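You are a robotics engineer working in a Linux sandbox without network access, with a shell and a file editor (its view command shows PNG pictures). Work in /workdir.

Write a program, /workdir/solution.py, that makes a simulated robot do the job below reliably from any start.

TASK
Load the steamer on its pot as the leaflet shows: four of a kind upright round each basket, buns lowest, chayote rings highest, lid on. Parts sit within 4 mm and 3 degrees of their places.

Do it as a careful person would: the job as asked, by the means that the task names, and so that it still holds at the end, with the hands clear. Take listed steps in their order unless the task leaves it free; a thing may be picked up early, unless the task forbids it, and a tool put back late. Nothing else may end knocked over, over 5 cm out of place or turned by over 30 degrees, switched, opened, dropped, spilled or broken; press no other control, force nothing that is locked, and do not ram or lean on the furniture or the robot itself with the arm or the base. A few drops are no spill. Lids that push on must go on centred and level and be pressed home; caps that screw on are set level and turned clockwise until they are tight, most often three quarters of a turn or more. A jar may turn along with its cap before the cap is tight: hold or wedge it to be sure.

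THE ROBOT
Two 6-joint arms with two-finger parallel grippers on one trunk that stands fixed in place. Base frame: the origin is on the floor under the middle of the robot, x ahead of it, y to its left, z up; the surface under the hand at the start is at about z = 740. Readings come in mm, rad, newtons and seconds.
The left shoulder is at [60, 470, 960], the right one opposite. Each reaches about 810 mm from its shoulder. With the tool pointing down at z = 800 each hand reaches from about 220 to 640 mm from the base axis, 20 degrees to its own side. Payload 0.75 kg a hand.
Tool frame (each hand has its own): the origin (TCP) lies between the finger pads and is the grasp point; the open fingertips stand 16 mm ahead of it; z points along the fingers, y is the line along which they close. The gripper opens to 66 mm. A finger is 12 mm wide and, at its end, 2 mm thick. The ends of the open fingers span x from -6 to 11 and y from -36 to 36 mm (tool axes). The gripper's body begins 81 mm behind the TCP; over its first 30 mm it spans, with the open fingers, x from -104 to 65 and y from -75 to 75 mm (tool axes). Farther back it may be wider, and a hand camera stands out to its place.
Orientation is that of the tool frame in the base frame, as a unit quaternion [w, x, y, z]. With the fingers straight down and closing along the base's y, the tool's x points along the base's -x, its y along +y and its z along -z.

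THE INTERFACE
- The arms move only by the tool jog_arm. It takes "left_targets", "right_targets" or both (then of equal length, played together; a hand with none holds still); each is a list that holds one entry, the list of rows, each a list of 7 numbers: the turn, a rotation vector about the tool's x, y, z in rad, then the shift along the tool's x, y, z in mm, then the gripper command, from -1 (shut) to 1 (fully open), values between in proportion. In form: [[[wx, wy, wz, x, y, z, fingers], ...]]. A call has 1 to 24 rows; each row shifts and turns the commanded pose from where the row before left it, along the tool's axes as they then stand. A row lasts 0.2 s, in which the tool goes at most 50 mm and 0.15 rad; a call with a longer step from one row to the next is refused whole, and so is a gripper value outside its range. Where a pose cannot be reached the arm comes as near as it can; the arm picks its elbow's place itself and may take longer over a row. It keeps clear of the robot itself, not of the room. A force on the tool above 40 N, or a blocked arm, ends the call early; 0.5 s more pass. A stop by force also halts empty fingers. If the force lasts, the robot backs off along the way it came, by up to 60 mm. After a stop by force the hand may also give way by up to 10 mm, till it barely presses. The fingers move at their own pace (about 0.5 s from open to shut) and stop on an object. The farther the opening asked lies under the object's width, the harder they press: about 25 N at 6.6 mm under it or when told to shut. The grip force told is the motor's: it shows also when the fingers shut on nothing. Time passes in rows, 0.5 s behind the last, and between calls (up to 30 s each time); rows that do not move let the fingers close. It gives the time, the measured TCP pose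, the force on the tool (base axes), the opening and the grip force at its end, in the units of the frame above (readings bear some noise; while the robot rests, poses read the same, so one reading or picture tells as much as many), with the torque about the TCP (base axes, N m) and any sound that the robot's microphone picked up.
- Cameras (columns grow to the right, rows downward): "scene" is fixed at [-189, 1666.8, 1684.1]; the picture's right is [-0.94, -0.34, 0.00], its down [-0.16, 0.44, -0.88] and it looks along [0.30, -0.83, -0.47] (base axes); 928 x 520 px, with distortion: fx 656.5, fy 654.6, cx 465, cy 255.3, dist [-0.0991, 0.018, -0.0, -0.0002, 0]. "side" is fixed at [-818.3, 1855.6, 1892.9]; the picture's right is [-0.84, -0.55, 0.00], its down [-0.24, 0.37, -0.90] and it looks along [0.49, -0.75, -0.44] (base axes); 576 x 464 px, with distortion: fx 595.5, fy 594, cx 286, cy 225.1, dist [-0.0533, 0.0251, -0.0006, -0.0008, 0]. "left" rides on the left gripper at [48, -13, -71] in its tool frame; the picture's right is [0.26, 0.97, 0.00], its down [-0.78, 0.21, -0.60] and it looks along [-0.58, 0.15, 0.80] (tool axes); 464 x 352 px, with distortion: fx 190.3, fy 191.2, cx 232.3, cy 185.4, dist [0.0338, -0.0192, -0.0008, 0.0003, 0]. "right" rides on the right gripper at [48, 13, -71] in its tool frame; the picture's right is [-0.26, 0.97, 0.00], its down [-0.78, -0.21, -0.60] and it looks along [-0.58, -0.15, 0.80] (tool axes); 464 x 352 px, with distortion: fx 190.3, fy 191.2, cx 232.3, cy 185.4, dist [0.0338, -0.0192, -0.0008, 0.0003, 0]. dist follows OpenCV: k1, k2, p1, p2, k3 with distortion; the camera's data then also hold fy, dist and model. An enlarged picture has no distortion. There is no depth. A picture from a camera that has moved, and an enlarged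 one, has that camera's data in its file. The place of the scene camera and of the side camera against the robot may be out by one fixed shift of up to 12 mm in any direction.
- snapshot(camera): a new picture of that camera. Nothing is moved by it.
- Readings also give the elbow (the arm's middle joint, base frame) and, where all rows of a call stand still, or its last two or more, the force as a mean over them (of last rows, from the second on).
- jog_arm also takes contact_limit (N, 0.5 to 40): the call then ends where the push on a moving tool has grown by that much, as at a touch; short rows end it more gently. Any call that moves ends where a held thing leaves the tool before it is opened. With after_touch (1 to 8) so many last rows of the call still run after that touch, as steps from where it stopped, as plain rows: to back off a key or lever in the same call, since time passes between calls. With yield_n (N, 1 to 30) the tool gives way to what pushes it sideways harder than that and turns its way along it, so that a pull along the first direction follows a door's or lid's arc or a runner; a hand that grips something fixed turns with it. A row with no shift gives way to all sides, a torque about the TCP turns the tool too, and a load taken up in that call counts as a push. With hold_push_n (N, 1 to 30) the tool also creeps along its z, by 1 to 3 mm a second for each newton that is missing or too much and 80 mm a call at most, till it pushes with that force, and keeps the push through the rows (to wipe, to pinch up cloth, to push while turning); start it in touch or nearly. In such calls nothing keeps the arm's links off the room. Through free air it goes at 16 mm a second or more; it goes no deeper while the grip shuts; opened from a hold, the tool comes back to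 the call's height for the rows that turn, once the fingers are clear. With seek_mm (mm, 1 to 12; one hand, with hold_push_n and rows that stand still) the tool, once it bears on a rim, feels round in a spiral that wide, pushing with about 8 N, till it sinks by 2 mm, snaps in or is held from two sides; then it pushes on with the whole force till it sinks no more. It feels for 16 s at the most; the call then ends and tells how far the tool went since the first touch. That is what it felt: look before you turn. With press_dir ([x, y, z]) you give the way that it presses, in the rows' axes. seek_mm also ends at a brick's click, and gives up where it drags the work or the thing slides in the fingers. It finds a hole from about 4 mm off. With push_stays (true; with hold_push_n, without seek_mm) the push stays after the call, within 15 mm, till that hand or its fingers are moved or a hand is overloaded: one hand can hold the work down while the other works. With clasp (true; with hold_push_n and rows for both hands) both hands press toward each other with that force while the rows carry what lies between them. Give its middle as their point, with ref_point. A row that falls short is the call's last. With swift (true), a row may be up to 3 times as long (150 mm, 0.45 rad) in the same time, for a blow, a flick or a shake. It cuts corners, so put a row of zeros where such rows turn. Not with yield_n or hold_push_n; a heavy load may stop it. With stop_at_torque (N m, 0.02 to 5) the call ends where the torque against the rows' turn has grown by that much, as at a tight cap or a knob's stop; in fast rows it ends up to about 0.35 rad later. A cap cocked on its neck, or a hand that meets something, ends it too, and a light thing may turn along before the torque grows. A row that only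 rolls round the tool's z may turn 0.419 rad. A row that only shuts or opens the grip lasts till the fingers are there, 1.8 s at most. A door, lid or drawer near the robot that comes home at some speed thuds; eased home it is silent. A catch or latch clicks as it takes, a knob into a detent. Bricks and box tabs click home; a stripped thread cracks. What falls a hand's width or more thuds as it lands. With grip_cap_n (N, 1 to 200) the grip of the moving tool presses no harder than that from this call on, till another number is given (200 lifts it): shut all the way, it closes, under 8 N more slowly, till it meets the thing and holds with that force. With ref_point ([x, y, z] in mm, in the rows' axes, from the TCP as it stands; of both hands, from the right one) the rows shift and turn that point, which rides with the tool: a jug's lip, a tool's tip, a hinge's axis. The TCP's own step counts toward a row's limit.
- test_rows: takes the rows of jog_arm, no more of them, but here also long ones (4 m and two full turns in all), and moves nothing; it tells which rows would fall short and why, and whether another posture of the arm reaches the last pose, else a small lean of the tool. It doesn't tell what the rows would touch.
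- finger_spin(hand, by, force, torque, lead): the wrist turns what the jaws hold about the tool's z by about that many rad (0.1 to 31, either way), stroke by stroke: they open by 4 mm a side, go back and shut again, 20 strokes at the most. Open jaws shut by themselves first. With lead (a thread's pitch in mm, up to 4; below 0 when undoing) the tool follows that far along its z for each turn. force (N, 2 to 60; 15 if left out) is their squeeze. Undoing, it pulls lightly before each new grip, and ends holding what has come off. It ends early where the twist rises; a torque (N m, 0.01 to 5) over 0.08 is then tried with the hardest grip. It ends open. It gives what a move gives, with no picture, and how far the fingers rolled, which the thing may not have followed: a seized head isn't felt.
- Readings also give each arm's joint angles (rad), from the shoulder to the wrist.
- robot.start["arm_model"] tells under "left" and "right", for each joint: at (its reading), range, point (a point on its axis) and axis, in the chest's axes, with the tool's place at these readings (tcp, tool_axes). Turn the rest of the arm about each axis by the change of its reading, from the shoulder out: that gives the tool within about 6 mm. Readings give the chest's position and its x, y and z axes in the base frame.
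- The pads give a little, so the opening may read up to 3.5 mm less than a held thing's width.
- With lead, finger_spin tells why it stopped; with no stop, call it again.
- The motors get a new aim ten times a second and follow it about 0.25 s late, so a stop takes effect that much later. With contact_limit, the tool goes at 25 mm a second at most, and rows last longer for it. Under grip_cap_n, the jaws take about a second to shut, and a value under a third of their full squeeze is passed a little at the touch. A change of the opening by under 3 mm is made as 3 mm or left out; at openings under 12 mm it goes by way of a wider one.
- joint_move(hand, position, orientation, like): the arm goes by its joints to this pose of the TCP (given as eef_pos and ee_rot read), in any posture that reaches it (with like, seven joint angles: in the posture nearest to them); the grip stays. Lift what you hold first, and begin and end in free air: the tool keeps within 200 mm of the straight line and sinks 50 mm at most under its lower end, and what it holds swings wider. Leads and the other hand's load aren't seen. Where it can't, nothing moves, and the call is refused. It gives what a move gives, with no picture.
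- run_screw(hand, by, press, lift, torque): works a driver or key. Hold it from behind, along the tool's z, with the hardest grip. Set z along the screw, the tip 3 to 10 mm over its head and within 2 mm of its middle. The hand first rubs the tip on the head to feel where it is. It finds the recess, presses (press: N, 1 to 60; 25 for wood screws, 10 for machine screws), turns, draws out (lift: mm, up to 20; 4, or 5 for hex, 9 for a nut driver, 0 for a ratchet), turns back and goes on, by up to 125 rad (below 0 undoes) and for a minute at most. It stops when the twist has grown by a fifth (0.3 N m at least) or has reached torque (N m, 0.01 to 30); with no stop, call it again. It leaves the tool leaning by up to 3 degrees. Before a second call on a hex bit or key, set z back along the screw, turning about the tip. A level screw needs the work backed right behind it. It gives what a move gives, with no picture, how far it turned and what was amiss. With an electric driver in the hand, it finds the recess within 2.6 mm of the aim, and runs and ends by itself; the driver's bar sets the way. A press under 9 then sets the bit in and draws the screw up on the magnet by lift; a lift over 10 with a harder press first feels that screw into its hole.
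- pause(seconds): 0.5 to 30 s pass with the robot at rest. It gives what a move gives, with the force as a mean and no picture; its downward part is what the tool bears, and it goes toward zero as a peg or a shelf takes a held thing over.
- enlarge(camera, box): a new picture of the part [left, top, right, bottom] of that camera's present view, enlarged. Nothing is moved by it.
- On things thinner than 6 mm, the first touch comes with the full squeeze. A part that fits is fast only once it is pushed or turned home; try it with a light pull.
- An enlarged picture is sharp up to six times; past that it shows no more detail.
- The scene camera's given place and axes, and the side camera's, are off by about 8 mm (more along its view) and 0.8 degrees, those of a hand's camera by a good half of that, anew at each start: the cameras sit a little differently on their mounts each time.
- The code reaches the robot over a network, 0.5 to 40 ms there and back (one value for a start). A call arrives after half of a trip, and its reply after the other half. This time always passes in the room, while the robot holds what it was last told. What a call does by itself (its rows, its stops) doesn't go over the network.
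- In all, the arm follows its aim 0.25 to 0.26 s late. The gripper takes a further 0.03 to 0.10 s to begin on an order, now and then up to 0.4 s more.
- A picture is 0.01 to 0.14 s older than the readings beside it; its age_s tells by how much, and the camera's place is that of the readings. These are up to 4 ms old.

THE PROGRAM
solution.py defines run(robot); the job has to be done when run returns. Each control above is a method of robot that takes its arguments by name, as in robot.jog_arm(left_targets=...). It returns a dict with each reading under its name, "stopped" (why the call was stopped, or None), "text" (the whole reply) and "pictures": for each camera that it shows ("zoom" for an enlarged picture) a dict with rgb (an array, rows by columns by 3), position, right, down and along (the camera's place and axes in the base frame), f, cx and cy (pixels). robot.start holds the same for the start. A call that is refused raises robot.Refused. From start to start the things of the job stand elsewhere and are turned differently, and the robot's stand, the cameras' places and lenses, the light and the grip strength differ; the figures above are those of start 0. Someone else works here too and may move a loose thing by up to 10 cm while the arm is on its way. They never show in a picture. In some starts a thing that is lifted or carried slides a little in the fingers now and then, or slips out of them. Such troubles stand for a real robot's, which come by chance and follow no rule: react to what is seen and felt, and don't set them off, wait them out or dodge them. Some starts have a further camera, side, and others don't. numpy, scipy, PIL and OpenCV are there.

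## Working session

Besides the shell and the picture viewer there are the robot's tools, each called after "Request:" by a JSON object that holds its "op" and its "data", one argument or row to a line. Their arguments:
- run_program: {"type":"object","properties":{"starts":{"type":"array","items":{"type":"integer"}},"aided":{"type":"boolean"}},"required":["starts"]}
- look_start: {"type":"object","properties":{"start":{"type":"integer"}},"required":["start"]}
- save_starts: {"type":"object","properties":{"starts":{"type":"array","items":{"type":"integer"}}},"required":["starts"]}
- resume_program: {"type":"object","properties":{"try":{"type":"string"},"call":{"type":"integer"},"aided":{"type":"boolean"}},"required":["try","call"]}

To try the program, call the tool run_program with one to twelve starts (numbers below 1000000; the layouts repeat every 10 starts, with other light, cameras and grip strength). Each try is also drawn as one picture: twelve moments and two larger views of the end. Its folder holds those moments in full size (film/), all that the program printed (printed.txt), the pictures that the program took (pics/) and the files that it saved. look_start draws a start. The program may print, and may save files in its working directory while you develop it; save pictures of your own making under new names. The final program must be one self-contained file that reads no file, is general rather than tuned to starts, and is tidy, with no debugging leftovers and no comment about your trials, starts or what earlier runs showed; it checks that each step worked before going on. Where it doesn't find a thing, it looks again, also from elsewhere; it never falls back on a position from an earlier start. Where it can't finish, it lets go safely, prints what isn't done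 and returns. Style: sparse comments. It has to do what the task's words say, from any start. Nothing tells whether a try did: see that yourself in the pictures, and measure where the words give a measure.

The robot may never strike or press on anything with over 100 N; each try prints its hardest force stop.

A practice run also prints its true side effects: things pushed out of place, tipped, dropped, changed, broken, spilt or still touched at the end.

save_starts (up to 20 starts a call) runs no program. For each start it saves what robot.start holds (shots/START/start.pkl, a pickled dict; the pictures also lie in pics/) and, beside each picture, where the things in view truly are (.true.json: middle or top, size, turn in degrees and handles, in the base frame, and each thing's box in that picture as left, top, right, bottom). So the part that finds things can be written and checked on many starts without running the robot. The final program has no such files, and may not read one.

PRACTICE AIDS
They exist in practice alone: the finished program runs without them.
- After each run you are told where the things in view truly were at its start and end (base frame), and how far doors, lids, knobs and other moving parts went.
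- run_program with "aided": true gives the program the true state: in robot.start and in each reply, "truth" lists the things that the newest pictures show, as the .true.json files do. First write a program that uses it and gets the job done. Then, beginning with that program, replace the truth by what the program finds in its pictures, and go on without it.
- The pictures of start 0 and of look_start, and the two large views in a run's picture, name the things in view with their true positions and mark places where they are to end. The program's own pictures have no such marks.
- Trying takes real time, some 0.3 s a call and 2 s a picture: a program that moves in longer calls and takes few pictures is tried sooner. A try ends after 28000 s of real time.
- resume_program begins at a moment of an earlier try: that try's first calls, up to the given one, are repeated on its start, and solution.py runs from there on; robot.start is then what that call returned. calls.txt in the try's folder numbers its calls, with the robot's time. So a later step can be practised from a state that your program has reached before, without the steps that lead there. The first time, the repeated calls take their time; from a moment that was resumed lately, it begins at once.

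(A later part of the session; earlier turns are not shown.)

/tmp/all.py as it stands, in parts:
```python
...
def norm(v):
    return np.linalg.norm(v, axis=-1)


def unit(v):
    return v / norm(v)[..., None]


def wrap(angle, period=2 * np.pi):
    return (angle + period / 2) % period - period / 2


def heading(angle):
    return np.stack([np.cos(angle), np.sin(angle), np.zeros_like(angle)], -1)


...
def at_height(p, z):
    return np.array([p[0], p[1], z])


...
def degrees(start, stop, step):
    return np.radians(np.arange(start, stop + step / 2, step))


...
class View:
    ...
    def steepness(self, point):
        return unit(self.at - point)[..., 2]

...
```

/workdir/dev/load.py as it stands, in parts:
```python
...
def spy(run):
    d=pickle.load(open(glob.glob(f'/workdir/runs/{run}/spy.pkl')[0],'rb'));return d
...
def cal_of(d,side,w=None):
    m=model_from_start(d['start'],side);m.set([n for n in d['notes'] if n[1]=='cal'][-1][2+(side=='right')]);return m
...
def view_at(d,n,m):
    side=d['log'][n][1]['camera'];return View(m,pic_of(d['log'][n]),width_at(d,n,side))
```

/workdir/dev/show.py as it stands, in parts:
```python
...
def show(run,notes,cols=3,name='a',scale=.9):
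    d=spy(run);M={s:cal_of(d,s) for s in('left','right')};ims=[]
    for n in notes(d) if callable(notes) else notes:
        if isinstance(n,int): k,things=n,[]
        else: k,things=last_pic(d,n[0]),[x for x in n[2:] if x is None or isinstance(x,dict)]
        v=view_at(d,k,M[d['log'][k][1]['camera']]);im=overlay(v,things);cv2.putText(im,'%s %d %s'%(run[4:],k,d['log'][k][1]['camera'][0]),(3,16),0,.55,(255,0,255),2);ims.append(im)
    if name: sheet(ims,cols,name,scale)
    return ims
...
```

Request:
{"op": "run_program", "data": {
  "starts": [0,1,2,3,4,5,6,7,8,9],
  "aided": true
}}

```text
start 0: the program ran to its end; ended at 1265 s after 725 calls; force stops 0; side effects: none; picture: runs/020_start0/film.png
truly, at the start (base frame, mm): small steamer pot middle [466.0, 77.0, 775.0], turned -11.0 degrees; small bamboo basket middle [334.0, 336.0, 778.0], turned -91.0 degrees; white bun middle [497.0, -170.0, 765.0], turned -8.0 degrees; white bun middle [281.0, -222.0, 765.0], turned 173.0 degrees; white bun middle [612.0, -219.0, 755.0], turned 43.0 degrees; white bun middle [439.0, -378.0, 765.0], turned 111.0 degrees; small bamboo basket middle [500.0, 333.0, 778.0], turned -66.0 degrees; yellow pork dumpling middle [570.0, -282.0, 766.0], turned 102.0 degrees; yellow pork dumpling middle [488.0, -292.0, 766.0], turned 87.0 degrees; yellow pork dumpling middle [351.0, -378.0, 766.0], turned 96.0 degrees; yellow pork dumpling middle [536.0, -364.0, 766.0], turned -62.0 degrees; small bamboo basket middle [336.0, 502.0, 778.0], turned -41.0 degrees; stuffed chayote ring middle [464.0, -73.0, 763.0], turned 30.0 degrees; stuffed chayote ring middle [284.0, -98.0, 763.0], turned -69.0 degrees; stuffed chayote ring middle [343.0, -181.0, 763.0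], turned -39.0 degrees; stuffed chayote ring middle [278.0, -407.0, 758.0], turned 35.0 degrees
truly, at the end (base frame, mm): small steamer pot middle [466.0, 77.0, 775.0], turned -11.0 degrees; small bamboo basket middle [466.0, 77.0, 830.0], turned 169.0 degrees; white bun middle [497.0, 98.0, 829.0], turned -152.0 degrees; white bun middle [486.0, 46.0, 829.0], turned 172.0 degrees; white bun middle [436.0, 56.0, 829.0], turned 142.0 degrees; white bun middle [446.0, 108.0, 829.0], turned 53.0 degrees; small bamboo basket middle [466.0, 77.0, 878.0], turned 169.0 degrees; yellow pork dumpling middle [436.0, 55.0, 878.0], turned 139.0 degrees; yellow pork dumpling middle [488.0, 46.0, 878.0], turned 97.0 degrees; yellow pork dumpling middle [497.0, 97.0, 878.0], turned -60.0 degrees; yellow pork dumpling middle [446.0, 108.0, 878.0], turned -117.0 degrees; small bamboo basket middle [467.0, 77.0, 926.0], turned 169.0 degrees; stuffed chayote ring middle [498.0, 98.0, 923.0], turned -94.0 degrees; stuffed chayote ring middle [437.0, 56.0, 923.0], turned -80.0 degrees; stuffed chayote ring middle [488.0, 47.0, 923.0], turned -39.0 degrees; stuffed chayote ring middle [446.0, 108.0, 923.0], turned 114.0 degrees
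The steamer is loaded.

start 1: the program ran to its end; ended at 394 s after 194 calls; force stops 0; side effects: none; picture: runs/020_start1/film.png
truly, at the start (base frame, mm): small steamer pot middle [481.0, 23.0, 775.0], turned -91.0 degrees; small bamboo basket middle [341.0, 272.0, 778.0], turned -95.0 degrees; white bun middle [286.0, -293.0, 765.0], turned 163.0 degrees; white bun middle [329.0, -111.0, 765.0], turned -103.0 degrees; white bun middle [367.0, -305.0, 765.0], turned -165.0 degrees; white bun middle [374.0, -429.0, 765.0], turned 20.0 degrees; small bamboo basket middle [506.0, 259.0, 778.0], turned -70.0 degrees; yellow pork dumpling middle [580.0, -348.0, 766.0], turned 34.0 degrees; yellow pork dumpling middle [447.0, -401.0, 766.0], turned 78.0 degrees; yellow pork dumpling middle [566.0, -262.0, 766.0], turned -92.0 degrees; yellow pork dumpling middle [512.0, -226.0, 766.0], turned -78.0 degrees; small bamboo basket middle [354.0, 438.0, 778.0], turned -45.0 degrees; stuffed chayote ring middle [417.0, -163.0, 763.0], turned -110.0 degrees; stuffed chayote ring middle [342.0, -367.0, 763.0], turned 104.0 degrees; stuffed chayote ring middle [260.0, -379.0, 759.0], turned 135.0 degrees; stuffed chayote ring middle [558.0, -148.0, 763.0], turned 55.0 degrees
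truly, at the end (base frame, mm): small steamer pot middle [481.0, 24.0, 775.0], turned -90.0 degrees; small bamboo basket middle [482.0, 24.0, 830.0], turned 92.0 degrees; white bun middle [286.0, -293.0, 765.0], turned 163.0 degrees; white bun middle [329.0, -111.0, 765.0], turned -103.0 degrees; white bun middle [367.0, -305.0, 765.0], turned -165.0 degrees; white bun middle [374.0, -429.0, 765.0], turned 20.0 degrees; small bamboo basket middle [506.0, 259.0, 778.0], turned -70.0 degrees; yellow pork dumpling middle [580.0, -348.0, 766.0], turned 34.0 degrees; yellow pork dumpling middle [447.0, -401.0, 766.0], turned 78.0 degrees; yellow pork dumpling middle [566.0, -262.0, 766.0], turned -92.0 degrees; yellow pork dumpling middle [512.0, -226.0, 766.0], turned -78.0 degrees; small bamboo basket middle [354.0, 438.0, 778.0], turned -45.0 degrees; stuffed chayote ring middle [417.0, -163.0, 763.0], turned -110.0 degrees; stuffed chayote ring middle [342.0, -367.0, 763.0], turned 104.0 degrees; stuffed chayote ring middle [260.0, -379.0, 759.0], turned 135.0 degrees; stuffed chayote ring middle [558.0, -148.0, 763.0], turned 55.0 degrees
T 82 the left arm was stopped in row 8 (left hand): the held thing left the tool; the commanded
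A basket has slipped out of the left hand.
T 93 a basket is not where it was
T 119 the basket does not sit right
T 126 a basket is not where it was
T 135 a basket is not where it was
T 144 a basket is not where it was
T 156 a basket is not where it was
T 164 a basket is not where it was
T 177 the basket was not seen over the steamer
T 181 in recovery the right arm was stopped in row 9 (right hand): the arm was blocked (hand on the other ar
Stopped because the basket was not seen over the steamer. Not done: put on the basket for the buns; set four buns round it; put on the basket for the dumplings; set four dumplings round it; put on the basket for the chayotes; set four chayotes round it; put on the lid.

start 2: the program ran to its end; ended at 1388 s after 809 calls; force stops 0; side effects: none; picture: runs/020_start2/film.png
truly, at the start (base frame, mm): small steamer pot middle [508.0, 93.0, 775.0], turned -107.0 degrees; small bamboo basket middle [380.0, 347.0, 778.0], turned -93.0 degrees; white bun middle [430.0, -93.0, 765.0], turned -92.0 degrees; white bun middle [331.0, -317.0, 765.0], turned 137.0 degrees; white bun middle [627.0, -210.0, 765.0], turned 148.0 degrees; white bun middle [365.0, -392.0, 759.0], turned -112.0 degrees; small bamboo basket middle [546.0, 339.0, 778.0], turned -68.0 degrees; yellow pork dumpling middle [335.0, -255.0, 766.0], turned 37.0 degrees; yellow pork dumpling middle [457.0, -365.0, 766.0], turned 83.0 degrees; yellow pork dumpling middle [431.0, -218.0, 766.0], turned 102.0 degrees; yellow pork dumpling middle [541.0, -198.0, 766.0], turned 34.0 degrees; small bamboo basket middle [347.0, 514.0, 778.0], turned 86.0 degrees; stuffed chayote ring middle [652.0, -288.0, 758.0], turned -57.0 degrees; stuffed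 chayote ring middle [324.0, -189.0, 763.0], turned 45.0 degrees; stuffed chayote ring middle [551.0, -336.0, 763.0], turned 97.0 degrees; stuffed chayote ring middle [483.0, -91.0, 763.0], turned 79.0 degrees
truly, at the end (base frame, mm): small steamer pot middle [508.0, 93.0, 775.0], turned -107.0 degrees; small bamboo basket middle [507.0, 93.0, 830.0], turned -108.0 degrees; white bun middle [524.0, 61.0, 829.0], turned -121.0 degrees; white bun middle [540.0, 111.0, 829.0], turned -120.0 degrees; white bun middle [489.0, 127.0, 829.0], turned -169.0 degrees; small bamboo basket middle [506.0, 94.0, 878.0], turned 73.0 degrees; yellow pork dumpling middle [474.0, 78.0, 878.0], turned 85.0 degrees; yellow pork dumpling middle [489.0, 128.0, 878.0], turned 20.0 degrees; yellow pork dumpling middle [522.0, 63.0, 878.0], turned -145.0 degrees; yellow pork dumpling middle [539.0, 112.0, 878.0], turned -170.0 degrees; small bamboo basket middle [506.0, 92.0, 926.0], turned 74.0 degrees; stuffed chayote ring middle [523.0, 60.0, 923.0], turned -36.0 degrees; stuffed chayote ring middle [475.0, 75.0, 923.0], turned 81.0 degrees; stuffed chayote ring middle [488.0, 125.0, 923.0], turned 30.0 degrees; stuffed chayote ring middle [538.0, 111.0, 923.0], turned -88.0 degrees; woven steamer lid middle [506.0, 92.0, 970.0], turned -16.0 degrees
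T 225 a bun is not where it was
T 242 a bun is not where it was
T 322 the basket does not sit right
T 576 the left arm finds no free way
T 581 the left arm finds no free way
T 585 the left arm finds no free way
The steamer is loaded.

start 3: the program ran to its end; ended at 1263 s after 762 calls; force stops 0; side effects: none; picture: runs/020_start3/film.png
truly, at the start (base frame, mm): small steamer pot middle [554.0, 121.0, 775.0], turned -88.0 degrees; small bamboo basket middle [441.0, 363.0, 778.0], turned -93.0 degrees; white bun middle [430.0, -171.0, 765.0], turned 2.0 degrees; white bun middle [494.0, -362.0, 755.0], turned 121.0 degrees; white bun middle [381.0, -310.0, 765.0], turned -86.0 degrees; white bun middle [437.0, -60.0, 765.0], turned 100.0 degrees; small bamboo basket middle [607.0, 355.0, 778.0], turned -68.0 degrees; yellow pork dumpling middle [334.0, -154.0, 755.0], turned -93.0 degrees; yellow pork dumpling middle [675.0, -93.0, 766.0], turned 75.0 degrees; yellow pork dumpling middle [574.0, -257.0, 766.0], turned 137.0 degrees; yellow pork dumpling middle [397.0, -1.0, 756.0], turned -97.0 degrees; small bamboo basket middle [438.0, 597.0, 778.0], turned 177.0 degrees; stuffed chayote ring middle [511.0, -282.0, 763.0], turned -133.0 degrees; stuffed chayote ring middle [528.0, -182.0, 763.0], turned -102.0 degrees; stuffed chayote ring middle [686.0, -199.0, 763.0], turned 76.0 degrees; stuffed chayote ring middle [644.0, -301.0, 763.0], turned 155.0 degrees
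truly, at the end (base frame, mm): small steamer pot middle [554.0, 121.0, 775.0], turned -88.0 degrees; small bamboo basket middle [554.0, 121.0, 830.0], turned -90.0 degrees; white bun middle [579.0, 148.0, 829.0], turned -36.0 degrees; white bun middle [526.0, 146.0, 829.0], turned -121.0 degrees; white bun middle [529.0, 93.0, 829.0], turned 127.0 degrees; white bun middle [581.0, 94.0, 829.0], turned 97.0 degrees; small bamboo basket middle [554.0, 121.0, 878.0], turned -90.0 degrees; yellow pork dumpling middle [529.0, 94.0, 878.0], turned 93.0 degrees; yellow pork dumpling middle [528.0, 146.0, 878.0], turned 142.0 degrees; yellow pork dumpling middle [583.0, 95.0, 878.0], turned -41.0 degrees; small bamboo basket middle [556.0, 122.0, 926.0], turned -90.0 degrees; stuffed chayote ring middle [532.0, 94.0, 923.0], turned 61.0 degrees; stuffed chayote ring middle [529.0, 147.0, 923.0], turned -94.0 degrees; stuffed chayote ring middle [581.0, 150.0, 923.0], turned -61.0 degrees; woven steamer lid middle [557.0, 124.0, 970.0], turned 90.0 degrees; blue board middle [528.0, 442.0, 745.0], turned -93.0 degrees
The steamer is loaded.

start 4: the program ran to its end; ended at 1276 s after 761 calls; force stops 0; side effects: none; picture: runs/020_start4/film.png
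truly, at the start (base frame, mm): small steamer pot middle [481.0, 135.0, 775.0], turned 76.0 degrees; small bamboo basket middle [351.0, 384.0, 778.0], turned -92.0 degrees; white bun middle [292.0, -116.0, 765.0], turned 166.0 degrees; white bun middle [281.0, -46.0, 765.0], turned -158.0 degrees; white bun middle [323.0, -175.0, 765.0], turned 37.0 degrees; white bun middle [630.0, -95.0, 753.0], turned 115.0 degrees; small bamboo basket middle [517.0, 379.0, 778.0], turned -67.0 degrees; yellow pork dumpling middle [447.0, -21.0, 766.0], turned 92.0 degrees; yellow pork dumpling middle [284.0, -252.0, 766.0], turned 152.0 degrees; yellow pork dumpling middle [497.0, -375.0, 755.0], turned -174.0 degrees; yellow pork dumpling middle [523.0, -165.0, 766.0], turned 77.0 degrees; small bamboo basket middle [356.0, 550.0, 778.0], turned -42.0 degrees; stuffed chayote ring middle [420.0, -105.0, 763.0], turned 104.0 degrees; stuffed chayote ring middle [355.0, -291.0, 763.0], turned -93.0 degrees; stuffed chayote ring middle [610.0, -216.0, 753.0], turned 74.0 degrees; stuffed chayote ring middle [425.0, -176.0, 763.0], turned 172.0 degrees
truly, at the end (base frame, mm): small steamer pot middle [481.0, 135.0, 775.0], turned 76.0 degrees; small bamboo basket middle [481.0, 135.0, 830.0], turned -104.0 degrees; white bun middle [511.0, 155.0, 829.0], turned -75.0 degrees; white bun middle [450.0, 117.0, 829.0], turned -144.0 degrees; white bun middle [500.0, 105.0, 829.0], turned 157.0 degrees; white bun middle [462.0, 167.0, 829.0], turned -116.0 degrees; small bamboo basket middle [481.0, 134.0, 878.0], turned 77.0 degrees; yellow pork dumpling middle [450.0, 117.0, 878.0], turned -16.0 degrees; yellow pork dumpling middle [513.0, 154.0, 878.0], turned 16.0 degrees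; yellow pork dumpling middle [462.0, 166.0, 878.0], turned -68.0 degrees; yellow pork dumpling middle [501.0, 102.0, 878.0], turned 160.0 degrees; small bamboo basket middle [480.0, 134.0, 926.0], turned 77.0 degrees; stuffed chayote ring middle [500.0, 103.0, 923.0], turned 124.0 degrees; stuffed chayote ring middle [461.0, 167.0, 923.0], turned -152.0 degrees; stuffed chayote ring middle [450.0, 115.0, 923.0], turned 99.0 degrees; stuffed chayote ring middle [513.0, 154.0, 923.0], turned -39.0 degrees
T 706 a bun was taken for something else
The steamer is loaded.

start 5: the program ran to its end; ended at 1613 s after 957 calls; force stops 0; side effects: none; picture: runs/020_start5/film.png
truly, at the start (base frame, mm): small steamer pot middle [493.0, 39.0, 775.0], turned -173.0 degrees; small bamboo basket middle [398.0, 280.0, 778.0], turned -91.0 degrees; white bun middle [507.0, -159.0, 765.0], turned -1.0 degrees; white bun middle [326.0, -461.0, 755.0], turned -33.0 degrees; white bun middle [623.0, -200.0, 765.0], turned 142.0 degrees; white bun middle [457.0, -429.0, 765.0], turned -151.0 degrees; small bamboo basket middle [564.0, 276.0, 778.0], turned -66.0 degrees; yellow pork dumpling middle [345.0, -343.0, 766.0], turned -171.0 degrees; yellow pork dumpling middle [466.0, -371.0, 766.0], turned 128.0 degrees; yellow pork dumpling middle [332.0, -76.0, 755.0], turned -9.0 degrees; yellow pork dumpling middle [324.0, -280.0, 766.0], turned -169.0 degrees; small bamboo basket middle [402.0, 446.0, 778.0], turned -41.0 degrees; stuffed chayote ring middle [675.0, -264.0, 757.0], turned 91.0 degrees; stuffed chayote ring middle [345.0, -163.0, 763.0], turned 108.0 degrees; stuffed chayote ring middle [617.0, -424.0, 763.0], turned 95.0 degrees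; stuffed chayote ring middle [585.0, -307.0, 763.0], turned -19.0 degrees
truly, at the end (base frame, mm): small steamer pot middle [493.0, 39.0, 775.0], turned -173.0 degrees; small bamboo basket middle [492.0, 38.0, 830.0], turned -173.0 degrees; white bun middle [515.0, 68.0, 829.0], turned -115.0 degrees; white bun middle [464.0, 62.0, 829.0], turned -72.0 degrees; white bun middle [522.0, 15.0, 829.0], turned 59.0 degrees; white bun middle [469.0, 10.0, 829.0], turned -34.0 degrees; small bamboo basket middle [492.0, 39.0, 878.0], turned 8.0 degrees; yellow pork dumpling middle [470.0, 10.0, 878.0], turned -39.0 degrees; yellow pork dumpling middle [463.0, 61.0, 878.0], turned 45.0 degrees; yellow pork dumpling middle [521.0, 16.0, 878.0], turned -48.0 degrees; yellow pork dumpling middle [514.0, 67.0, 878.0], turned 76.0 degrees; small bamboo basket middle [494.0, 39.0, 926.0], turned 8.0 degrees; stuffed chayote ring middle [516.0, 67.0, 923.0], turned -99.0 degrees; stuffed chayote ring middle [464.0, 61.0, 923.0], turned 10.0 degrees; stuffed chayote ring middle [471.0, 9.0, 923.0], turned -130.0 degrees; stuffed chayote ring middle [523.0, 16.0, 923.0], turned 171.0 degrees
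T 583 the steamer is not where it was
T 895 the left arm cannot follow its path
T 916 the left arm was stopped in row 5 (left hand): the held thing left the tool; the commanded
A lid has slipped out of the left hand.
The steamer is loaded.

start 6: the program ran to its end; ended at 1052 s after 647 calls; force stops 0; side effects: none; picture: runs/020_start6/film.png
truly, at the start (base frame, mm): small steamer pot middle [542.0, -19.0, 775.0], turned -90.0 degrees; small bamboo basket middle [387.0, 203.0, 778.0], turned -88.0 degrees; white bun middle [650.0, -438.0, 765.0], turned 86.0 degrees; white bun middle [370.0, -254.0, 765.0], turned 1.0 degrees; white bun middle [488.0, -381.0, 765.0], turned -137.0 degrees; white bun middle [543.0, -474.0, 765.0], turned 61.0 degrees; small bamboo basket middle [553.0, 208.0, 778.0], turned -63.0 degrees; yellow pork dumpling middle [332.0, -142.0, 755.0], turned 6.0 degrees; yellow pork dumpling middle [551.0, -390.0, 766.0], turned -19.0 degrees; yellow pork dumpling middle [434.0, -219.0, 766.0], turned 30.0 degrees; yellow pork dumpling middle [615.0, -529.0, 755.0], turned -5.0 degrees; small bamboo basket middle [352.0, 378.0, 778.0], turned 88.0 degrees; stuffed chayote ring middle [627.0, -356.0, 763.0], turned 58.0 degrees; stuffed chayote ring middle [337.0, -469.0, 763.0], turned 26.0 degrees; stuffed chayote ring middle [520.0, -181.0, 763.0], turned 75.0 degrees; stuffed chayote ring middle [629.0, -214.0, 763.0], turned -159.0 degrees
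truly, at the end (base frame, mm): small steamer pot middle [508.0, -37.0, 775.0], turned -92.0 degrees; small bamboo basket middle [508.0, -37.0, 830.0], turned -90.0 degrees; white bun middle [481.0, -63.0, 829.0], turned -63.0 degrees; white bun middle [535.0, -63.0, 829.0], turned -10.0 degrees; white bun middle [535.0, -11.0, 829.0], turned 103.0 degrees; white bun middle [481.0, -10.0, 829.0], turned 144.0 degrees; small bamboo basket middle [508.0, -37.0, 878.0], turned -91.0 degrees; yellow pork dumpling middle [481.0, -63.0, 878.0], turned -116.0 degrees; yellow pork dumpling middle [482.0, -12.0, 878.0], turned -155.0 degrees; yellow pork dumpling middle [533.0, -11.0, 878.0], turned -91.0 degrees; yellow pork dumpling middle [533.0, -64.0, 878.0], turned 44.0 degrees; small bamboo basket middle [508.0, -36.0, 926.0], turned -90.0 degrees; stuffed chayote ring middle [482.0, -11.0, 923.0], turned -137.0 degrees; stuffed chayote ring middle [534.0, -62.0, 923.0], turned -159.0 degrees; stuffed chayote ring middle [480.0, -63.0, 923.0], turned -30.0 degrees; stuffed chayote ring middle [535.0, -11.0, 923.0], turned -97.0 degrees
T 399 the right arm was stopped in row 7 (right hand): the held thing left the tool; the command
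A dumpling has slipped out of the right hand.
The steamer is loaded.

start 7: the program ran to its end; ended at 1446 s after 830 calls; force stops 0; side effects: none; picture: runs/020_start7/film.png
truly, at the start (base frame, mm): small steamer pot middle [389.0, 103.0, 775.0], turned -6.0 degrees; small bamboo basket middle [351.0, 358.0, 778.0], turned -94.0 degrees; white bun middle [313.0, -24.0, 765.0], turned -179.0 degrees; white bun middle [586.0, -45.0, 765.0], turned -167.0 degrees; white bun middle [375.0, -388.0, 753.0], turned -63.0 degrees; white bun middle [254.0, -181.0, 755.0], turned -139.0 degrees; small bamboo basket middle [516.0, 346.0, 778.0], turned -69.0 degrees; yellow pork dumpling middle [367.0, -173.0, 766.0], turned 28.0 degrees; yellow pork dumpling middle [420.0, -81.0, 766.0], turned 126.0 degrees; yellow pork dumpling middle [633.0, -152.0, 755.0], turned 85.0 degrees; yellow pork dumpling middle [432.0, -326.0, 766.0], turned -92.0 degrees; small bamboo basket middle [363.0, 523.0, 778.0], turned -44.0 degrees; stuffed chayote ring middle [299.0, -108.0, 763.0], turned 33.0 degrees; stuffed chayote ring middle [234.0, -344.0, 757.0], turned -94.0 degrees; stuffed chayote ring middle [462.0, -216.0, 763.0], turned -20.0 degrees; stuffed chayote ring middle [571.0, -328.0, 763.0], turned -31.0 degrees
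truly, at the end (base frame, mm): small steamer pot middle [389.0, 103.0, 775.0], turned -6.0 degrees; small bamboo basket middle [389.0, 103.0, 830.0], turned -5.0 degrees; white bun middle [414.0, 74.0, 829.0], turned 127.0 degrees; white bun middle [365.0, 132.0, 829.0], turned -93.0 degrees; white bun middle [418.0, 127.0, 829.0], turned -143.0 degrees; small bamboo basket middle [389.0, 103.0, 878.0], turned -5.0 degrees; yellow pork dumpling middle [366.0, 131.0, 878.0], turned -178.0 degrees; yellow pork dumpling middle [412.0, 74.0, 878.0], turned 119.0 degrees; yellow pork dumpling middle [360.0, 79.0, 878.0], turned 26.0 degrees; yellow pork dumpling middle [418.0, 126.0, 878.0], turned 2.0 degrees; small bamboo basket middle [389.0, 105.0, 926.0], turned 175.0 degrees; stuffed chayote ring middle [412.0, 77.0, 923.0], turned 86.0 degrees; stuffed chayote ring middle [360.0, 81.0, 923.0], turned -52.0 degrees; stuffed chayote ring middle [418.0, 127.0, 923.0], turned 67.0 degrees; stuffed chayote ring middle [366.0, 133.0, 923.0], turned 146.0 degrees; woven steamer lid middle [389.0, 104.0, 970.0], turned 85.0 degrees
T 86 the basket was not seen over the steamer
T 107 the basket was not seen over the steamer
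T 255 a bun is not where it was
T 345 the basket was not seen over the steamer
T 359 a basket is not where it was
T 365 a basket has been moved
T 373 the steamer has been moved
The steamer is loaded.

start 8: the program ran to its end; ended at 1435 s after 831 calls; force stops 0; side effects: none; picture: runs/020_start8/film.png
truly, at the start (base frame, mm): small steamer pot middle [474.0, 22.0, 775.0], turned -3.0 degrees; small bamboo basket middle [397.0, 238.0, 778.0], turned -96.0 degrees; white bun middle [494.0, -510.0, 755.0], turned 111.0 degrees; white bun middle [405.0, -328.0, 765.0], turned 174.0 degrees; white bun middle [339.0, -359.0, 765.0], turned -155.0 degrees; white bun middle [482.0, -395.0, 765.0], turned -47.0 degrees; small bamboo basket middle [562.0, 219.0, 778.0], turned -71.0 degrees; yellow pork dumpling middle [627.0, -246.0, 766.0], turned -131.0 degrees; yellow pork dumpling middle [562.0, -346.0, 766.0], turned -10.0 degrees; yellow pork dumpling middle [546.0, -529.0, 755.0], turned 176.0 degrees; yellow pork dumpling middle [305.0, -226.0, 756.0], turned -75.0 degrees; small bamboo basket middle [415.0, 403.0, 778.0], turned -46.0 degrees; stuffed chayote ring middle [614.0, -178.0, 763.0], turned -172.0 degrees; stuffed chayote ring middle [518.0, -232.0, 763.0], turned -179.0 degrees; stuffed chayote ring middle [308.0, -419.0, 759.0], turned -160.0 degrees; stuffed chayote ring middle [323.0, -503.0, 759.0], turned -162.0 degrees
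truly, at the end (base frame, mm): small steamer pot middle [474.0, 22.0, 775.0], turned -3.0 degrees; small bamboo basket middle [474.0, 21.0, 830.0], turned 177.0 degrees; white bun middle [449.0, 49.0, 829.0], turned 58.0 degrees; white bun middle [499.0, -6.0, 829.0], turned -39.0 degrees; white bun middle [502.0, 46.0, 829.0], turned -77.0 degrees; white bun middle [446.0, -2.0, 829.0], turned 4.0 degrees; small bamboo basket middle [474.0, 21.0, 878.0], turned 177.0 degrees; yellow pork dumpling middle [446.0, -4.0, 878.0], turned 153.0 degrees; yellow pork dumpling middle [449.0, 48.0, 878.0], turned -177.0 degrees; yellow pork dumpling middle [501.0, 47.0, 878.0], turned 45.0 degrees; yellow pork dumpling middle [499.0, -7.0, 878.0], turned 73.0 degrees; small bamboo basket middle [474.0, 21.0, 926.0], turned 178.0 degrees; stuffed chayote ring middle [499.0, -7.0, 923.0], turned 140.0 degrees; stuffed chayote ring middle [449.0, 48.0, 923.0], turned -39.0 degrees; stuffed chayote ring middle [501.0, 46.0, 923.0], turned 19.0 degrees; stuffed chayote ring middle [446.0, -3.0, 923.0], turned -174.0 degrees
T 173 a bun has been moved
T 622 the steamer is not where it was
The steamer is loaded.

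start 9: the program ran to its end; ended at 2398 s after 1363 calls; force stops 0; side effects: st ring0 on the floor; picture: runs/020_start9/film.png
truly, at the start (base frame, mm): small steamer pot middle [481.0, -34.0, 775.0], turned 9.0 degrees; small bamboo basket middle [381.0, 214.0, 778.0], turned -93.0 degrees; white bun middle [292.0, -443.0, 759.0], turned 94.0 degrees; white bun middle [505.0, -493.0, 765.0], turned 9.0 degrees; white bun middle [402.0, -239.0, 765.0], turned 96.0 degrees; white bun middle [402.0, -483.0, 765.0], turned 174.0 degrees; small bamboo basket middle [547.0, 206.0, 778.0], turned -68.0 degrees; yellow pork dumpling middle [638.0, -251.0, 766.0], turned -70.0 degrees; yellow pork dumpling middle [668.0, -442.0, 755.0], turned -88.0 degrees; yellow pork dumpling middle [341.0, -503.0, 756.0], turned 160.0 degrees; yellow pork dumpling middle [489.0, -411.0, 766.0], turned -168.0 degrees; small bamboo basket middle [356.0, 455.0, 775.0], turned 3.0 degrees; stuffed chayote ring middle [652.0, -312.0, 759.0], turned 108.0 degrees; stuffed chayote ring middle [553.0, -261.0, 763.0], turned -93.0 degrees; stuffed chayote ring middle [419.0, -342.0, 763.0], turned -103.0 degrees; stuffed chayote ring middle [589.0, -495.0, 763.0], turned -177.0 degrees
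truly, at the end (base frame, mm): small steamer pot middle [481.0, -34.0, 775.0], turned 9.0 degrees; small bamboo basket middle [481.0, -35.0, 830.0], turned -171.0 degrees; white bun middle [459.0, -65.0, 829.0], turned 81.0 degrees; white bun middle [451.0, -12.0, 829.0], turned -169.0 degrees; white bun middle [510.0, -56.0, 829.0], turned 35.0 degrees; small bamboo basket middle [481.0, -34.0, 878.0], turned 9.0 degrees; yellow pork dumpling middle [503.0, -3.0, 878.0], turned -20.0 degrees; yellow pork dumpling middle [458.0, -65.0, 878.0], turned 114.0 degrees; yellow pork dumpling middle [512.0, -55.0, 878.0], turned -20.0 degrees; yellow pork dumpling middle [451.0, -13.0, 878.0], turned 122.0 degrees; small bamboo basket middle [480.0, -34.0, 926.0], turned -170.0 degrees; stuffed chayote ring middle [-340.0, -395.0, 13.0], turned -37.0 degrees; stuffed chayote ring middle [502.0, -3.0, 923.0], turned 5.0 degrees; stuffed chayote ring middle [457.0, -65.0, 923.0], turned -48.0 degrees; stuffed chayote ring middle [451.0, -11.0, 923.0], turned 64.0 degrees; woven steamer lid middle [621.0, 449.0, 770.0], turned 35.0 degrees
T 78 a basket is not where it was
T 121 the basket did not go into the rim below
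T 213 the right arm was out of reach
T 247 the right arm was out of reach
T 278 the right arm was stopped in row 9 (right hand): the held thing left the tool; the command
A bun has slipped out of the right hand.
T 292 a bun is not where it was
T 347 the hand did not get down to a bun
T 531 the left arm was out of reach
T 553 the right arm was out of reach
T 760 the right arm was out of reach
T 785 the right arm was out of reach
T 790 in recovery the right arm was stopped in row 6 (right hand): the held thing left the tool; the command
A chayote has slipped out of the right hand.
T 803 a chayote is not where it was
T 902 no chayote was found
T 961 no chayote was found
T 1019 no chayote was found
T 1075 no chayote was found
T 1133 no chayote was found
T 1188 no chayote was found
T 1245 no chayote was found
T 1303 no chayote was found
T 1359 no chayote was found
Stopped because no chayote was found. Not done: set four chayotes round it; put on the lid.
```

```bash
cd /workdir && ls runs/020_start3 && cat > dev/ev.py <<'E'
exec(open('/workdir/dev/show.py').read().split("if __name__")[0])
def truths(d):
    for n,(name,k,r) in enumerate(d['log']):
        if isinstance(r,dict) and r.get('truth'): yield n,(r['truth']['things'] if isinstance(r['truth'],dict) else r['truth'])
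def final(d):
    st={};pot=None
    for n,tt in truths(d):
        pot=next((t for t in tt if 'pot' in t['name']),pot)
        if not pot: continue
        for t in tt:
            c=np.array(t['centre'],float);off=c-pot['centre']
            if 'pot' in t['name'] or norm(off[:2])>60: continue
            if 'basket' in t['name'] or 'lid' in t['name']:
                if min(abs(c[2]-z) for z in(830,878,926,970))<2: st['B%d'%round((c[2]-782)/48)]=(off[:2],wrap(t['yaw']-pot['yaw'],90))
            elif min(abs(c[2]-z) for z in(829,878,923))<2:
                S=37*heading(np.radians(pot['yaw'])+degrees(45,315,90))[:,:2];i=norm(S-off[:2]).argmin();st['F%d%d'%(round((c[2]-782)/48),i)]=(off[:2]-S[i],0)
    return st
if __name__=='__main__':
  for run in sorted(sum([glob.glob('/workdir/runs/'+a) for a in sys.argv[1:]],[])):
    run=run.split('/')[-1];d=spy(run);st=final(d);bel={};off=np.zeros(2);lv=0;last={}
    for i,n in enumerate(d['notes']):
        last[n[1]]=n
        if n[1]=='done' and not (i+1<len(d['notes']) and d['notes'][i+1][1]=='T'):
            lv+=1;w=last['watch'];off=off+(w[3]['at']-w[4]['at'])[:2];bel['B%d'%lv]=(off,n[5])
    print(run,' | '.join('%s true %s %+.0f bel %s %+.1f'%(k,st[k][0].astype(int) if k in st else '?',st[k][1] if k in st else 0,bel[k][0].round(1),bel[k][1]) for k in bel))
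    print('      food',*['%.1f'%norm(v[0]) for k,v in sorted(st.items()) if k[0]=='F'])
E
python3 dev/ev.py '020_*'
```

```text
calls.txt
film
film.png
pics
printed.txt
solution.py
spy.pkl
020_start0 B1 true [0 0] +0 bel [-0.1  0.6] +0.2 | B2 true [0 0] +0 bel [-0.1  0.3] +0.0 | B3 true [1 0] +0 bel [0.5 0.3] -0.1 | B4 true ? +0 bel [ 0.6 -0.1] +0.3
      food 0.4 0.8 0.7 0.8 0.8 0.8 1.5 1.3 1.4 0.8 1.7 1.5
020_start1 
      food
020_start2 B1 true [-1  0] -1 bel [0.6 0.1] +0.6 | B2 true [-2  1] +0 bel [-0.1  0.5] -0.1 | B3 true [-2 -1] +1 bel [-0.2 -1.8] +0.3 | B4 true [-2 -1] +1 bel [-0.5 -1.3] +0.4
      food 1.5 0.9 2.1 1.4 4.3 2.3 2.8 2.7 2.4 2.7 2.7 0.7
020_start3 B1 true [0 0] -2 bel [-0.5 -0.1] -0.1 | B2 true [0 0] -2 bel [-0.4 -0.2] +0.1 | B3 true [2 1] -2 bel [ 0.7 -0.3] -0.1 | B4 true ? +0 bel [0.2 0.2] -0.1
      food 1.8 0.2 1.0 1.0 2.1 1.2 1.1 0.2 2.3 2.6 2.2 3.2
020_start4 B1 true [0 0] +0 bel [0.2 0.6] +0.0 | B2 true [ 0 -1] +1 bel [-0.5 -1.2] +0.3 | B3 true [-1 -1] +1 bel [-1.  -1.3] -0.2 | B4 true ? +0 bel [-1.3 -0.3] -0.1
      food 0.3 1.3 1.7 2.0 0.7 1.3 1.6 0.3 1.0 1.2 0.3 0.3
020_start5 B1 true [-1 -1] +0 bel [-0.8 -0.2] +0.3 | B2 true [-1  0] +1 bel [-0.7  0.4] +0.4 | B3 true [1 0] +1 bel [ 0.8 -0.3] +0.4 | B4 true ? +0 bel [ 1.  -1.8] -0.2
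      food 1.2 1.2 0.8 0.3 0.3 1.2 2.1 1.1 1.1 0.9 1.2 0.8
020_start6 B1 true [0 0] +2 bel [0.4 0.5] +0.5 | B2 true [0 0] +1 bel [ 0.4 -0.7] +0.3 | B3 true [0 1] +2 bel [0.6 0.5] +0.1 | B4 true ? +0 bel [-0.   1.5] -0.6
      food 2.1 0.8 1.8 0.8 0.2 2.2 2.2 0.8 2.2 0.8 1.3 1.2
020_start7 B1 true [0 0] +1 bel [-0.5 -0.2] +0.4 | B2 true [0 0] +1 bel [-0.3 -0.5] -0.0 | B3 true [0 2] +1 bel [-0.3  1.4] +0.2 | B4 true ? +0 bel [-0.8  0.7] +0.2
      food 0.8 0.8 1.4 1.7 0.4 0.8 0.8 0.4 0.8 1.3 1.3 2.8
020_start8 B1 true [ 0 -1] +0 bel [-0.3 -0.3] +0.1 | B2 true [ 0 -1] +0 bel [-0.5 -1.1] +0.1 | B3 true [ 0 -1] +1 bel [-0. -1.] +0.3 | B4 true ? +0 bel [ 0.8 -0.7] +0.1
      food 0.9 0.6 0.9 0.6 0.6 1.5 1.3 1.5 0.9 1.5 0.6 1.5
020_start9 B1 true [ 0 -1] +0 bel [ 0.2 -0.8] -0.0 | B2 true [0 0] +0 bel [ 0.6 -0.4] +0.1 | B3 true [-1  0] +1 bel [ 0.2 -1.1] +0.8
      food 1.3 0.3 1.1 1.0 1.1 0.8 1.6 1.3 1.3 1.3 2.5
```

```bash
cd /workdir && cat > /tmp/x10.py <<'E'
exec(open('/workdir/dev/ev.py').read().split("if __name__=='__main__':\n  for")[0])
LID={2:(-2,-1),3:(3,3),7:(0,1)}
for s in (0,2,3,4,5,6,7,8,9):
    run='020_start%d'%s;d=spy(run);st=final(d);st['B0']=(np.zeros(2),0);m=cal_of(d,'right');lv=0;last={}
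    if s in LID: st['B4']=(np.array(LID[s],float),0)
    for i,n in enumerate(d['notes']):
        last[n[1]]=n
        if n[1]=='done' and not (i+1<len(d['notes']) and d['notes'][i+1][1]=='T'):
            lv+=1;w=last['watch'];k=max(j for j in range(n[0]) if d['log'][j][0]=='enlarge');v=view_at(d,k,m)
            a,b=w[3]['at'],w[4]['at'];f=unit(at_height(a-v.at,0));B=np.array([f[:2],[-f[1],f[0]]])
            z=b[2]+(22 if lv==4 else 48);pr=v.at+(a-v.at)*(z-v.at[2])/(a[2]-v.at[2])
            t=B@(st['B%d'%lv][0]-st['B%d'%(lv-1)][0]) if 'B%d'%lv in st else np.full(2,np.nan)
            print(s,lv,'d%3.0f el%2.0f'%(norm(v.at-a),np.degrees(np.arcsin(v.steepness(a)))),'true',t.round(1),'meas',(B@(a-b)[:2]).round(1),'dz %.1f'%(a[2]-z),'proj',(B@(pr-b)[:2]).round(1),'stack z %.1f'%(b[2]-810-48*(lv-1)),'tilt %.1f'%n[4])
E
python3 /tmp/x10.py
```

```text
0 1 d245 el41 true [0. 0.] meas [0.6 0.1] dz -0.6 proj [-0.1  0.1] stack z 0.6 tilt 0.2
0 2 d244 el41 true [0. 0.] meas [-0.3 -0. ] dz -0.1 proj [-0.4 -0. ] stack z -0.1 tilt 0.0
0 3 d245 el36 true [ 0.1 -1. ] meas [-0.  -0.5] dz -0.9 proj [-1.3 -0.5] stack z 0.2 tilt 0.6
0 4 d343 el40 true [nan nan] meas [-0.3 -0.3] dz -0.8 proj [-1.2 -0.3] stack z 0.8 tilt 0.5
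2 1 d246 el41 true [-0.4  0.9] meas [ 0.3 -0.5] dz 0.0 proj [ 0.4 -0.5] stack z -0.3 tilt 0.3
2 2 d243 el41 true [0.5 1.3] meas [0.1 0.9] dz 0.8 proj [1.  0.9] stack z -1.2 tilt 0.5
2 3 d243 el41 true [-1.5 -1.3] meas [-1.8 -1.4] dz 0.1 proj [-1.7 -1.4] stack z -0.3 tilt 0.2
2 4 d297 el40 true [0. 0.] meas [0.3 0.5] dz -1.2 proj [-1.2  0.5] stack z -0.1 tilt 0.2
3 1 d244 el42 true [0. 0.] meas [-0.4  0.3] dz -0.3 proj [-0.7  0.3] stack z -0.1 tilt 0.0
3 2 d245 el36 true [0. 0.] meas [-0.1 -0.1] dz 0.4 proj [ 0.4 -0.1] stack z -1.0 tilt 0.6
3 3 d282 el36 true [ 2.1 -0.9] meas [ 0.7 -0.9] dz -0.7 proj [-0.3 -0.9] stack z 0.4 tilt 0.8
3 4 d505 el38 true [ 2.2 -0.1] meas [0.3 0.6] dz -0.0 proj [0.2 0.6] stack z -1.5 tilt 0.1
4 1 d245 el41 true [0. 0.] meas [0.7 0.1] dz 0.0 proj [0.7 0.1] stack z -0.0 tilt 0.2
4 2 d245 el41 true [-0.8 -0.6] meas [-1.9 -0.5] dz 2.0 proj [ 0.4 -0.5] stack z -2.0 tilt 0.1
4 3 d244 el36 true [-0.6  0.8] meas [-0.4  0.3] dz 0.7 proj [0.5 0.3] stack z -0.1 tilt 0.4
4 4 d345 el40 true [nan nan] meas [0.9 0.6] dz -0.8 proj [-0.1  0.6] stack z -0.3 tilt 0.4
5 1 d246 el41 true [-1.3  0.5] meas [-0.6  0.6] dz -0.4 proj [-1.   0.6] stack z -0.2 tilt 0.0
5 2 d246 el41 true [0.9 0.4] meas [0.6 0.2] dz 0.2 proj [0.8 0.2] stack z -0.8 tilt 0.1
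5 3 d246 el41 true [ 0.9 -1.8] meas [ 0.  -1.6] dz 0.3 proj [ 0.3 -1.6] stack z -1.1 tilt 0.3
5 4 d293 el35 true [nan nan] meas [ 0.1 -1.6] dz -0.9 proj [-1.2 -1.6] stack z -0.9 tilt 0.2
6 1 d282 el42 true [0. 0.] meas [ 0.3 -0.5] dz -0.4 proj [-0.2 -0.5] stack z -0.3 tilt 0.8
6 2 d244 el42 true [0. 0.] meas [-1.1  0. ] dz 0.9 proj [-0.1  0. ] stack z -1.2 tilt 0.3
6 3 d247 el41 true [1. 0.] meas [ 1.2 -0.2] dz 0.1 proj [ 1.4 -0.2] stack z -1.1 tilt 0.2
6 4 d261 el41 true [nan nan] meas [1.  0.6] dz -0.8 proj [0.1 0.6] stack z -0.7 tilt 0.3
7 1 d246 el37 true [0. 0.] meas [-0.5 -0.2] dz 0.0 proj [-0.4 -0.2] stack z 0.3 tilt 0.3
7 2 d244 el36 true [0. 0.] meas [ 0.1 -0.4] dz 0.1 proj [ 0.3 -0.4] stack z -0.2 tilt 0.3
7 3 d244 el41 true [ 2. -0.] meas [ 1.9 -0. ] dz 0.0 proj [ 1.9 -0. ] stack z -0.4 tilt 0.4
7 4 d297 el41 true [-1.  0.] meas [-0.7  0.5] dz -0.9 proj [-1.7  0.5] stack z -0.7 tilt 0.6
8 1 d243 el41 true [-0.9 -0.4] meas [-0.4  0.2] dz -0.4 proj [-0.9  0.2] stack z 0.1 tilt 0.1
8 2 d244 el41 true [0. 0.] meas [-0.7 -0.2] dz 0.2 proj [-0.5 -0.2] stack z -0.6 tilt 0.1
8 3 d246 el41 true [0. 0.] meas [ 0.2 -0.4] dz -0.8 proj [-0.7 -0.4] stack z 0.2 tilt 0.2
8 4 d297 el40 true [nan nan] meas [ 0.5 -0.7] dz -1.0 proj [-0.7 -0.7] stack z -0.3 tilt 0.4
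9 1 d245 el41 true [-1.   0.3] meas [-0.8  0.1] dz -0.6 proj [-1.5  0.1] stack z 0.4 tilt 0.6
9 2 d242 el40 true [ 1.  -0.3] meas [ 0.2 -0.6] dz -0.0 proj [ 0.2 -0.6] stack z -0.5 tilt 0.9
9 3 d245 el41 true [0. 1.] meas [-0.7  0.5] dz 0.1 proj [-0.6  0.5] stack z -0.9 tilt 0.7
```

```bash
cd /workdir && python3 dev/stk.py 020_start3 020_start2 | cut -c1-120; python3 dev/show.py 020_start3 715 800 | cut -c1-170
```

```text
020_start3
0    TRUE 0 (0.0, 0.0) -88
96    TRUE 1 (0.0, 0.0) -90
96 in [-1.17 -0.29  3.72] [-0.56  0.18  0.07] 2.06
99 done basket [-0.46 -0.07 -0.29] 0.04 -0.13
305    TRUE 2 (0.0, 0.0) -90
305 in [-0.69 -0.36  3.38] [-0.65  0.23 -0.17] 1.90
308 done basket [-0.43 -0.23  0.4 ] 0.57 0.12
516    TRUE 3 (2.0, 1.0) 89
516 in [ 0.42 -0.12  2.2 ] [-0.4   0.24 -0.18] 2.28
519 done basket [ 0.66 -0.31 -0.71] 0.83 -0.09
755    TRUE 3 (2.0, 1.0) -90
757 in [-0.52 -0.12  2.92] [-1.05  0.12 -0.08] 1.96
760 done lid [ 0.19  0.24 -0.05] 0.13 -0.12
020_start2
0    TRUE 0 (0.0, 0.0) 73
97    TRUE 1 (0.0, 0.0) 73
97 in [0.04 0.51 5.  ] [-0.64 -0.91  0.04] 1.40
100 done basket [0.63 0.06 0.04] 0.31 0.55
225 a bun is not where it was
242 a bun is not where it was
319    TRUE 2 (0.0, 0.0) 73
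319 in [-0.51  0.05  4.67] [-0.56 -0.12 -0.15] 1.94
322 done basket [-1.24 -1.05  2.71] 0.15 0.20
322 the basket does not sit right
330    TRUE 1 (-1.0, 0.0) 72
330    TRUE 2 (-4.0, -1.0) 70
347    TRUE 2 (-2.0, 1.0) 73
347 in [-0.69 -0.04  3.4 ] [-0.75 -0.33 -0.46] 1.72
350 done basket [-0.13  0.51  0.75] 0.53 -0.11
569    TRUE 3 (-2.0, -1.0) 74
569 in [ 0.15 -0.84  3.35] [0.23 0.26 0.25] 2.78
572 done basket [-0.16 -1.8   0.06] 0.22 0.27
576 the left arm finds no free way
581 the left arm finds no free way
585 the left arm finds no free way
803 in [-1.01  0.7   3.31] [0.66 0.73 0.31] 3.48
806 done lid [-0.38 -0.23 -1.24] 0.16 0.43
715 shut chayote 32.60
720 hand cha[577.  137.9 972.9] y94.4 t2.7 cha[576.8 137.9 972.8] y0.0 t3.7 [-0.19 -0.02 -0.03]
720 rim [ 0.36 -0.13  0.33]
725 slot left 3 [-0.54 -0.56  0.86] [ 0.54  0.56 -0.06]
728 left cha[578.6 137.6 923.9] y0.0 t0.0 False [0.51 0.01 0.37]
731 check [0.70, 0.67, 0.68, 1.50] cha[525.2 136.1 923. ] y0.0 t0.0 cha[527.5  83.3 922.9] y0.0 t0.0 cha[579.8  84.5 922.6] y0.0 t0.0 cha[579.3 138.3 922.7] y0.0 t0.0
733 plan lid 5.48 5.48 grip[-0.  0. 23.][ 0.27 -0.32 -0.91]
737 hover left lid[633.  550.9 779.9] y-1.3 t0.1 lid[633.1 550.9 779.4] y-1.4 t0.2
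739 down [ 0.5  -0.76 -0.8 ]
740 shut lid 20.20
744 watch lid[ 523.6  132.8 1017.1] y1.3 t3.3 lid[ 520.6  131.1 1017.4] y3.8 t2.9 bas[551.9 111.3 952.2] y91.4 t0.0
746 watch lid[552.2 112.1 993.9] y1.6 t3.0 lid[553.3 113.2 994.1] y1.8 t3.0 bas[552.8 113.4 952.5] y91.4 t0.0
754 watch lid[554.1 112.4 987.6] y1.5 t2.9 lid[554.1 112.3 987.9] y1.4 t3.0 bas[552.8 113.4 952.5] y91.4 t0.0
754 over [ 0.77 -0.38 13.47] [ 0.04  0.6  -0.13]
755 step [-0.34  0.5   0.36] [2.80, -3.20, 2.30]
756 step [ 1.47 -1.34  0.75] [-0.90, -0.20, -0.50]
757 watch lid[552.3 113.7 977.7] y1.5 t4.0 lid[552.6 113.1 977.4] y1.4 t2.0 bas[552.8 113.4 952.5] y91.4 t0.0
757 in [-0.52 -0.12  2.92] [-1.05  0.12 -0.08] 1.96
760 watch lid[552.6 113.1 977.4] y1.4 t2.0 lid[552.3 113.9 974.4] y1.4 t0.1 bas[552.8 113.4 952.5] y91.4 t0.0
760 done lid [ 0.19  0.24 -0.05] 0.13 -0.12
```

```bash
cd /workdir && python3 dev/show.py 020_start1 60 200 | cut -c1-190; python3 dev/stk.py 020_start1 | grep TRUE
```

```text
74 plan basket 5.99 6.00 grip[ 49.  53. -11.][ 0. -0. -1.]
78 hover left bas[341.5 278.8 806. ] y86.5 t0.6 bas[342.  278.5 805.9] y86.6 t0.6
80 down [-0.03  0.41 -2.86]
81 shut basket 4.20
82 T 82 the left arm was stopped in row 8 (left hand): the held thing left the tool; the commanded
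88 plan basket 5.99 6.00 grip[ -3.  72. -11.][-0.  0. -1.]
93 hover left bas[326.1 288.5 806. ] y80.8 t0.3 None
93 T 93 a basket is not where it was
95 plan basket 5.99 6.00 grip[-39. -61. -11.][-0.  0. -1.]
99 hover left bas[326.3 287.7 805.8] y80.8 t0.5 bas[326.1 287.9 805.6] y80.7 t0.5
101 down [-0.37  1.32 -2.87]
102 shut basket 4.20
106 watch bas[459.5  57.1 901.8] y-90.2 t2.8 bas[460.1  61.2 899. ] y-86.8 t4.7 pot[484.4  32.  810.6] y90.0 t0.0
108 watch bas[485.3  31.5 877.2] y-90.1 t2.8 bas[485.4  31.6 877.9] y-89.8 t3.4 pot[484.4  32.1 810.2] y90.0 t0.0
112 watch bas[486.7  30.4 871.3] y-90.0 t2.4 bas[486.6  30.7 870.9] y-89.9 t2.5 pot[484.4  32.1 810.2] y90.0 t0.0
112 over [ 0.06 -0.18 12.76] [ 0.24 -0.11  0.15]
113 step [-0.04 -0.34 -0.87] [2.30, -1.90, 1.00]
115 step [-0.79 -0.23 -0.01] [2.90, -2.30, 0.60]
116 watch bas[486.9  31.3 862.2] y-90.2 t2.0 bas[486.6  31.4 862.4] y-90.2 t2.0 pot[484.4  32.1 810.2] y90.0 t0.0
116 in [0.5  0.39 4.21] [ 0.09 -0.56 -0.22] 2.05
119 watch bas[486.6  31.4 862.4] y-90.2 t2.0 bas[487.   39.1 850.7] y-90.7 t2.3 pot[484.4  32.1 810.2] y90.0 t0.0
119 done basket [ 2.56  6.99 -7.47] 2.33 -0.67
119 T 119 the basket does not sit right
121 plan basket 5.88 6.00 grip[-44. -58. -11.][ 0. -0. -1.]
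126 hover left bas[491.1  28.5 852.7] y-91.4 t5.8 None
126 T 126 a basket is not where it was
129 plan basket 5.86 6.00 grip[-61. -39. -11.][ 0. -0. -1.]
135 hover left bas[492.9  31.  855.4] y-90.5 t6.6 None
135 T 135 a basket is not where it was
138 plan basket 5.67 6.00 grip[-70. -16. -11.][ 0. -0. -1.]
144 hover left bas[492.2  33.8 855.5] y-89.4 t6.6 None
144 T 144 a basket is not where it was
150 plan basket 5.85 6.00 grip[-53. -49. -11.][ 0. -0. -1.]
156 hover left bas[493.   31.3 855.1] y-90.5 t6.9 None
156 T 156 a basket is not where it was
159 plan basket 5.86 6.00 grip[-28. -67. -11.][-0.  0. -1.]
164 hover left bas[492.6  32.6 855.5] y-90.0 t6.6 None
164 T 164 a basket is not where it was
166 plan basket 5.98 6.00 grip[-33. -64. -11.][ 0. -0. -1.]
171 hover left bas[486.2  32.  857.6] y-90.0 t0.8 bas[486.   31.7 857.5] y-89.3 t0.8
173 down [-0.16  0.31 -2.81]
174 shut basket 4.10
177 watch bas[461.9  56.9 900.5] y-89.8 t2.7 None pot[484.4  32.1 810.2] y90.0 t0.0
177 T 177 the basket was not seen over the steamer
181 T 181 in recovery the right arm was stopped in row 9 (right hand): the arm was blocked (hand on the other ar
0    TRUE 0 (0.0, 0.0) 89
116    TRUE 1 (1.0, 0.0) 89
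173    TRUE 0 (0.0, 0.0) -90
173    TRUE 1 (1.0, 1.0) -88
174    TRUE 0 (0.0, 1.0) -90
```

```bash
cd /workdir && cat > /tmp/x11.py <<'E'
exec(open('/workdir/dev/show.py').read().split("if __name__")[0])
run=sys.argv[1];ks=[int(x) for x in sys.argv[2:]]
d=spy(run);ns=[]
for k in ks:
    c=[n for n in d['notes'] if n[0]==k and n[1] not in('T','done','in','over','cal','world')]
    n=c[0] if c else k
    if c and n[1]=='plan': n=(n[0],'x',0,[m for m in d['notes'] if m[0]>k and m[1]=='hover'][0][3])
    ns.append(n)
show(run,ns,3,'a',.9)
E
python3 /tmp/x11.py 020_start1 116 119 121 126 93 177
```

```text
(no output)
```

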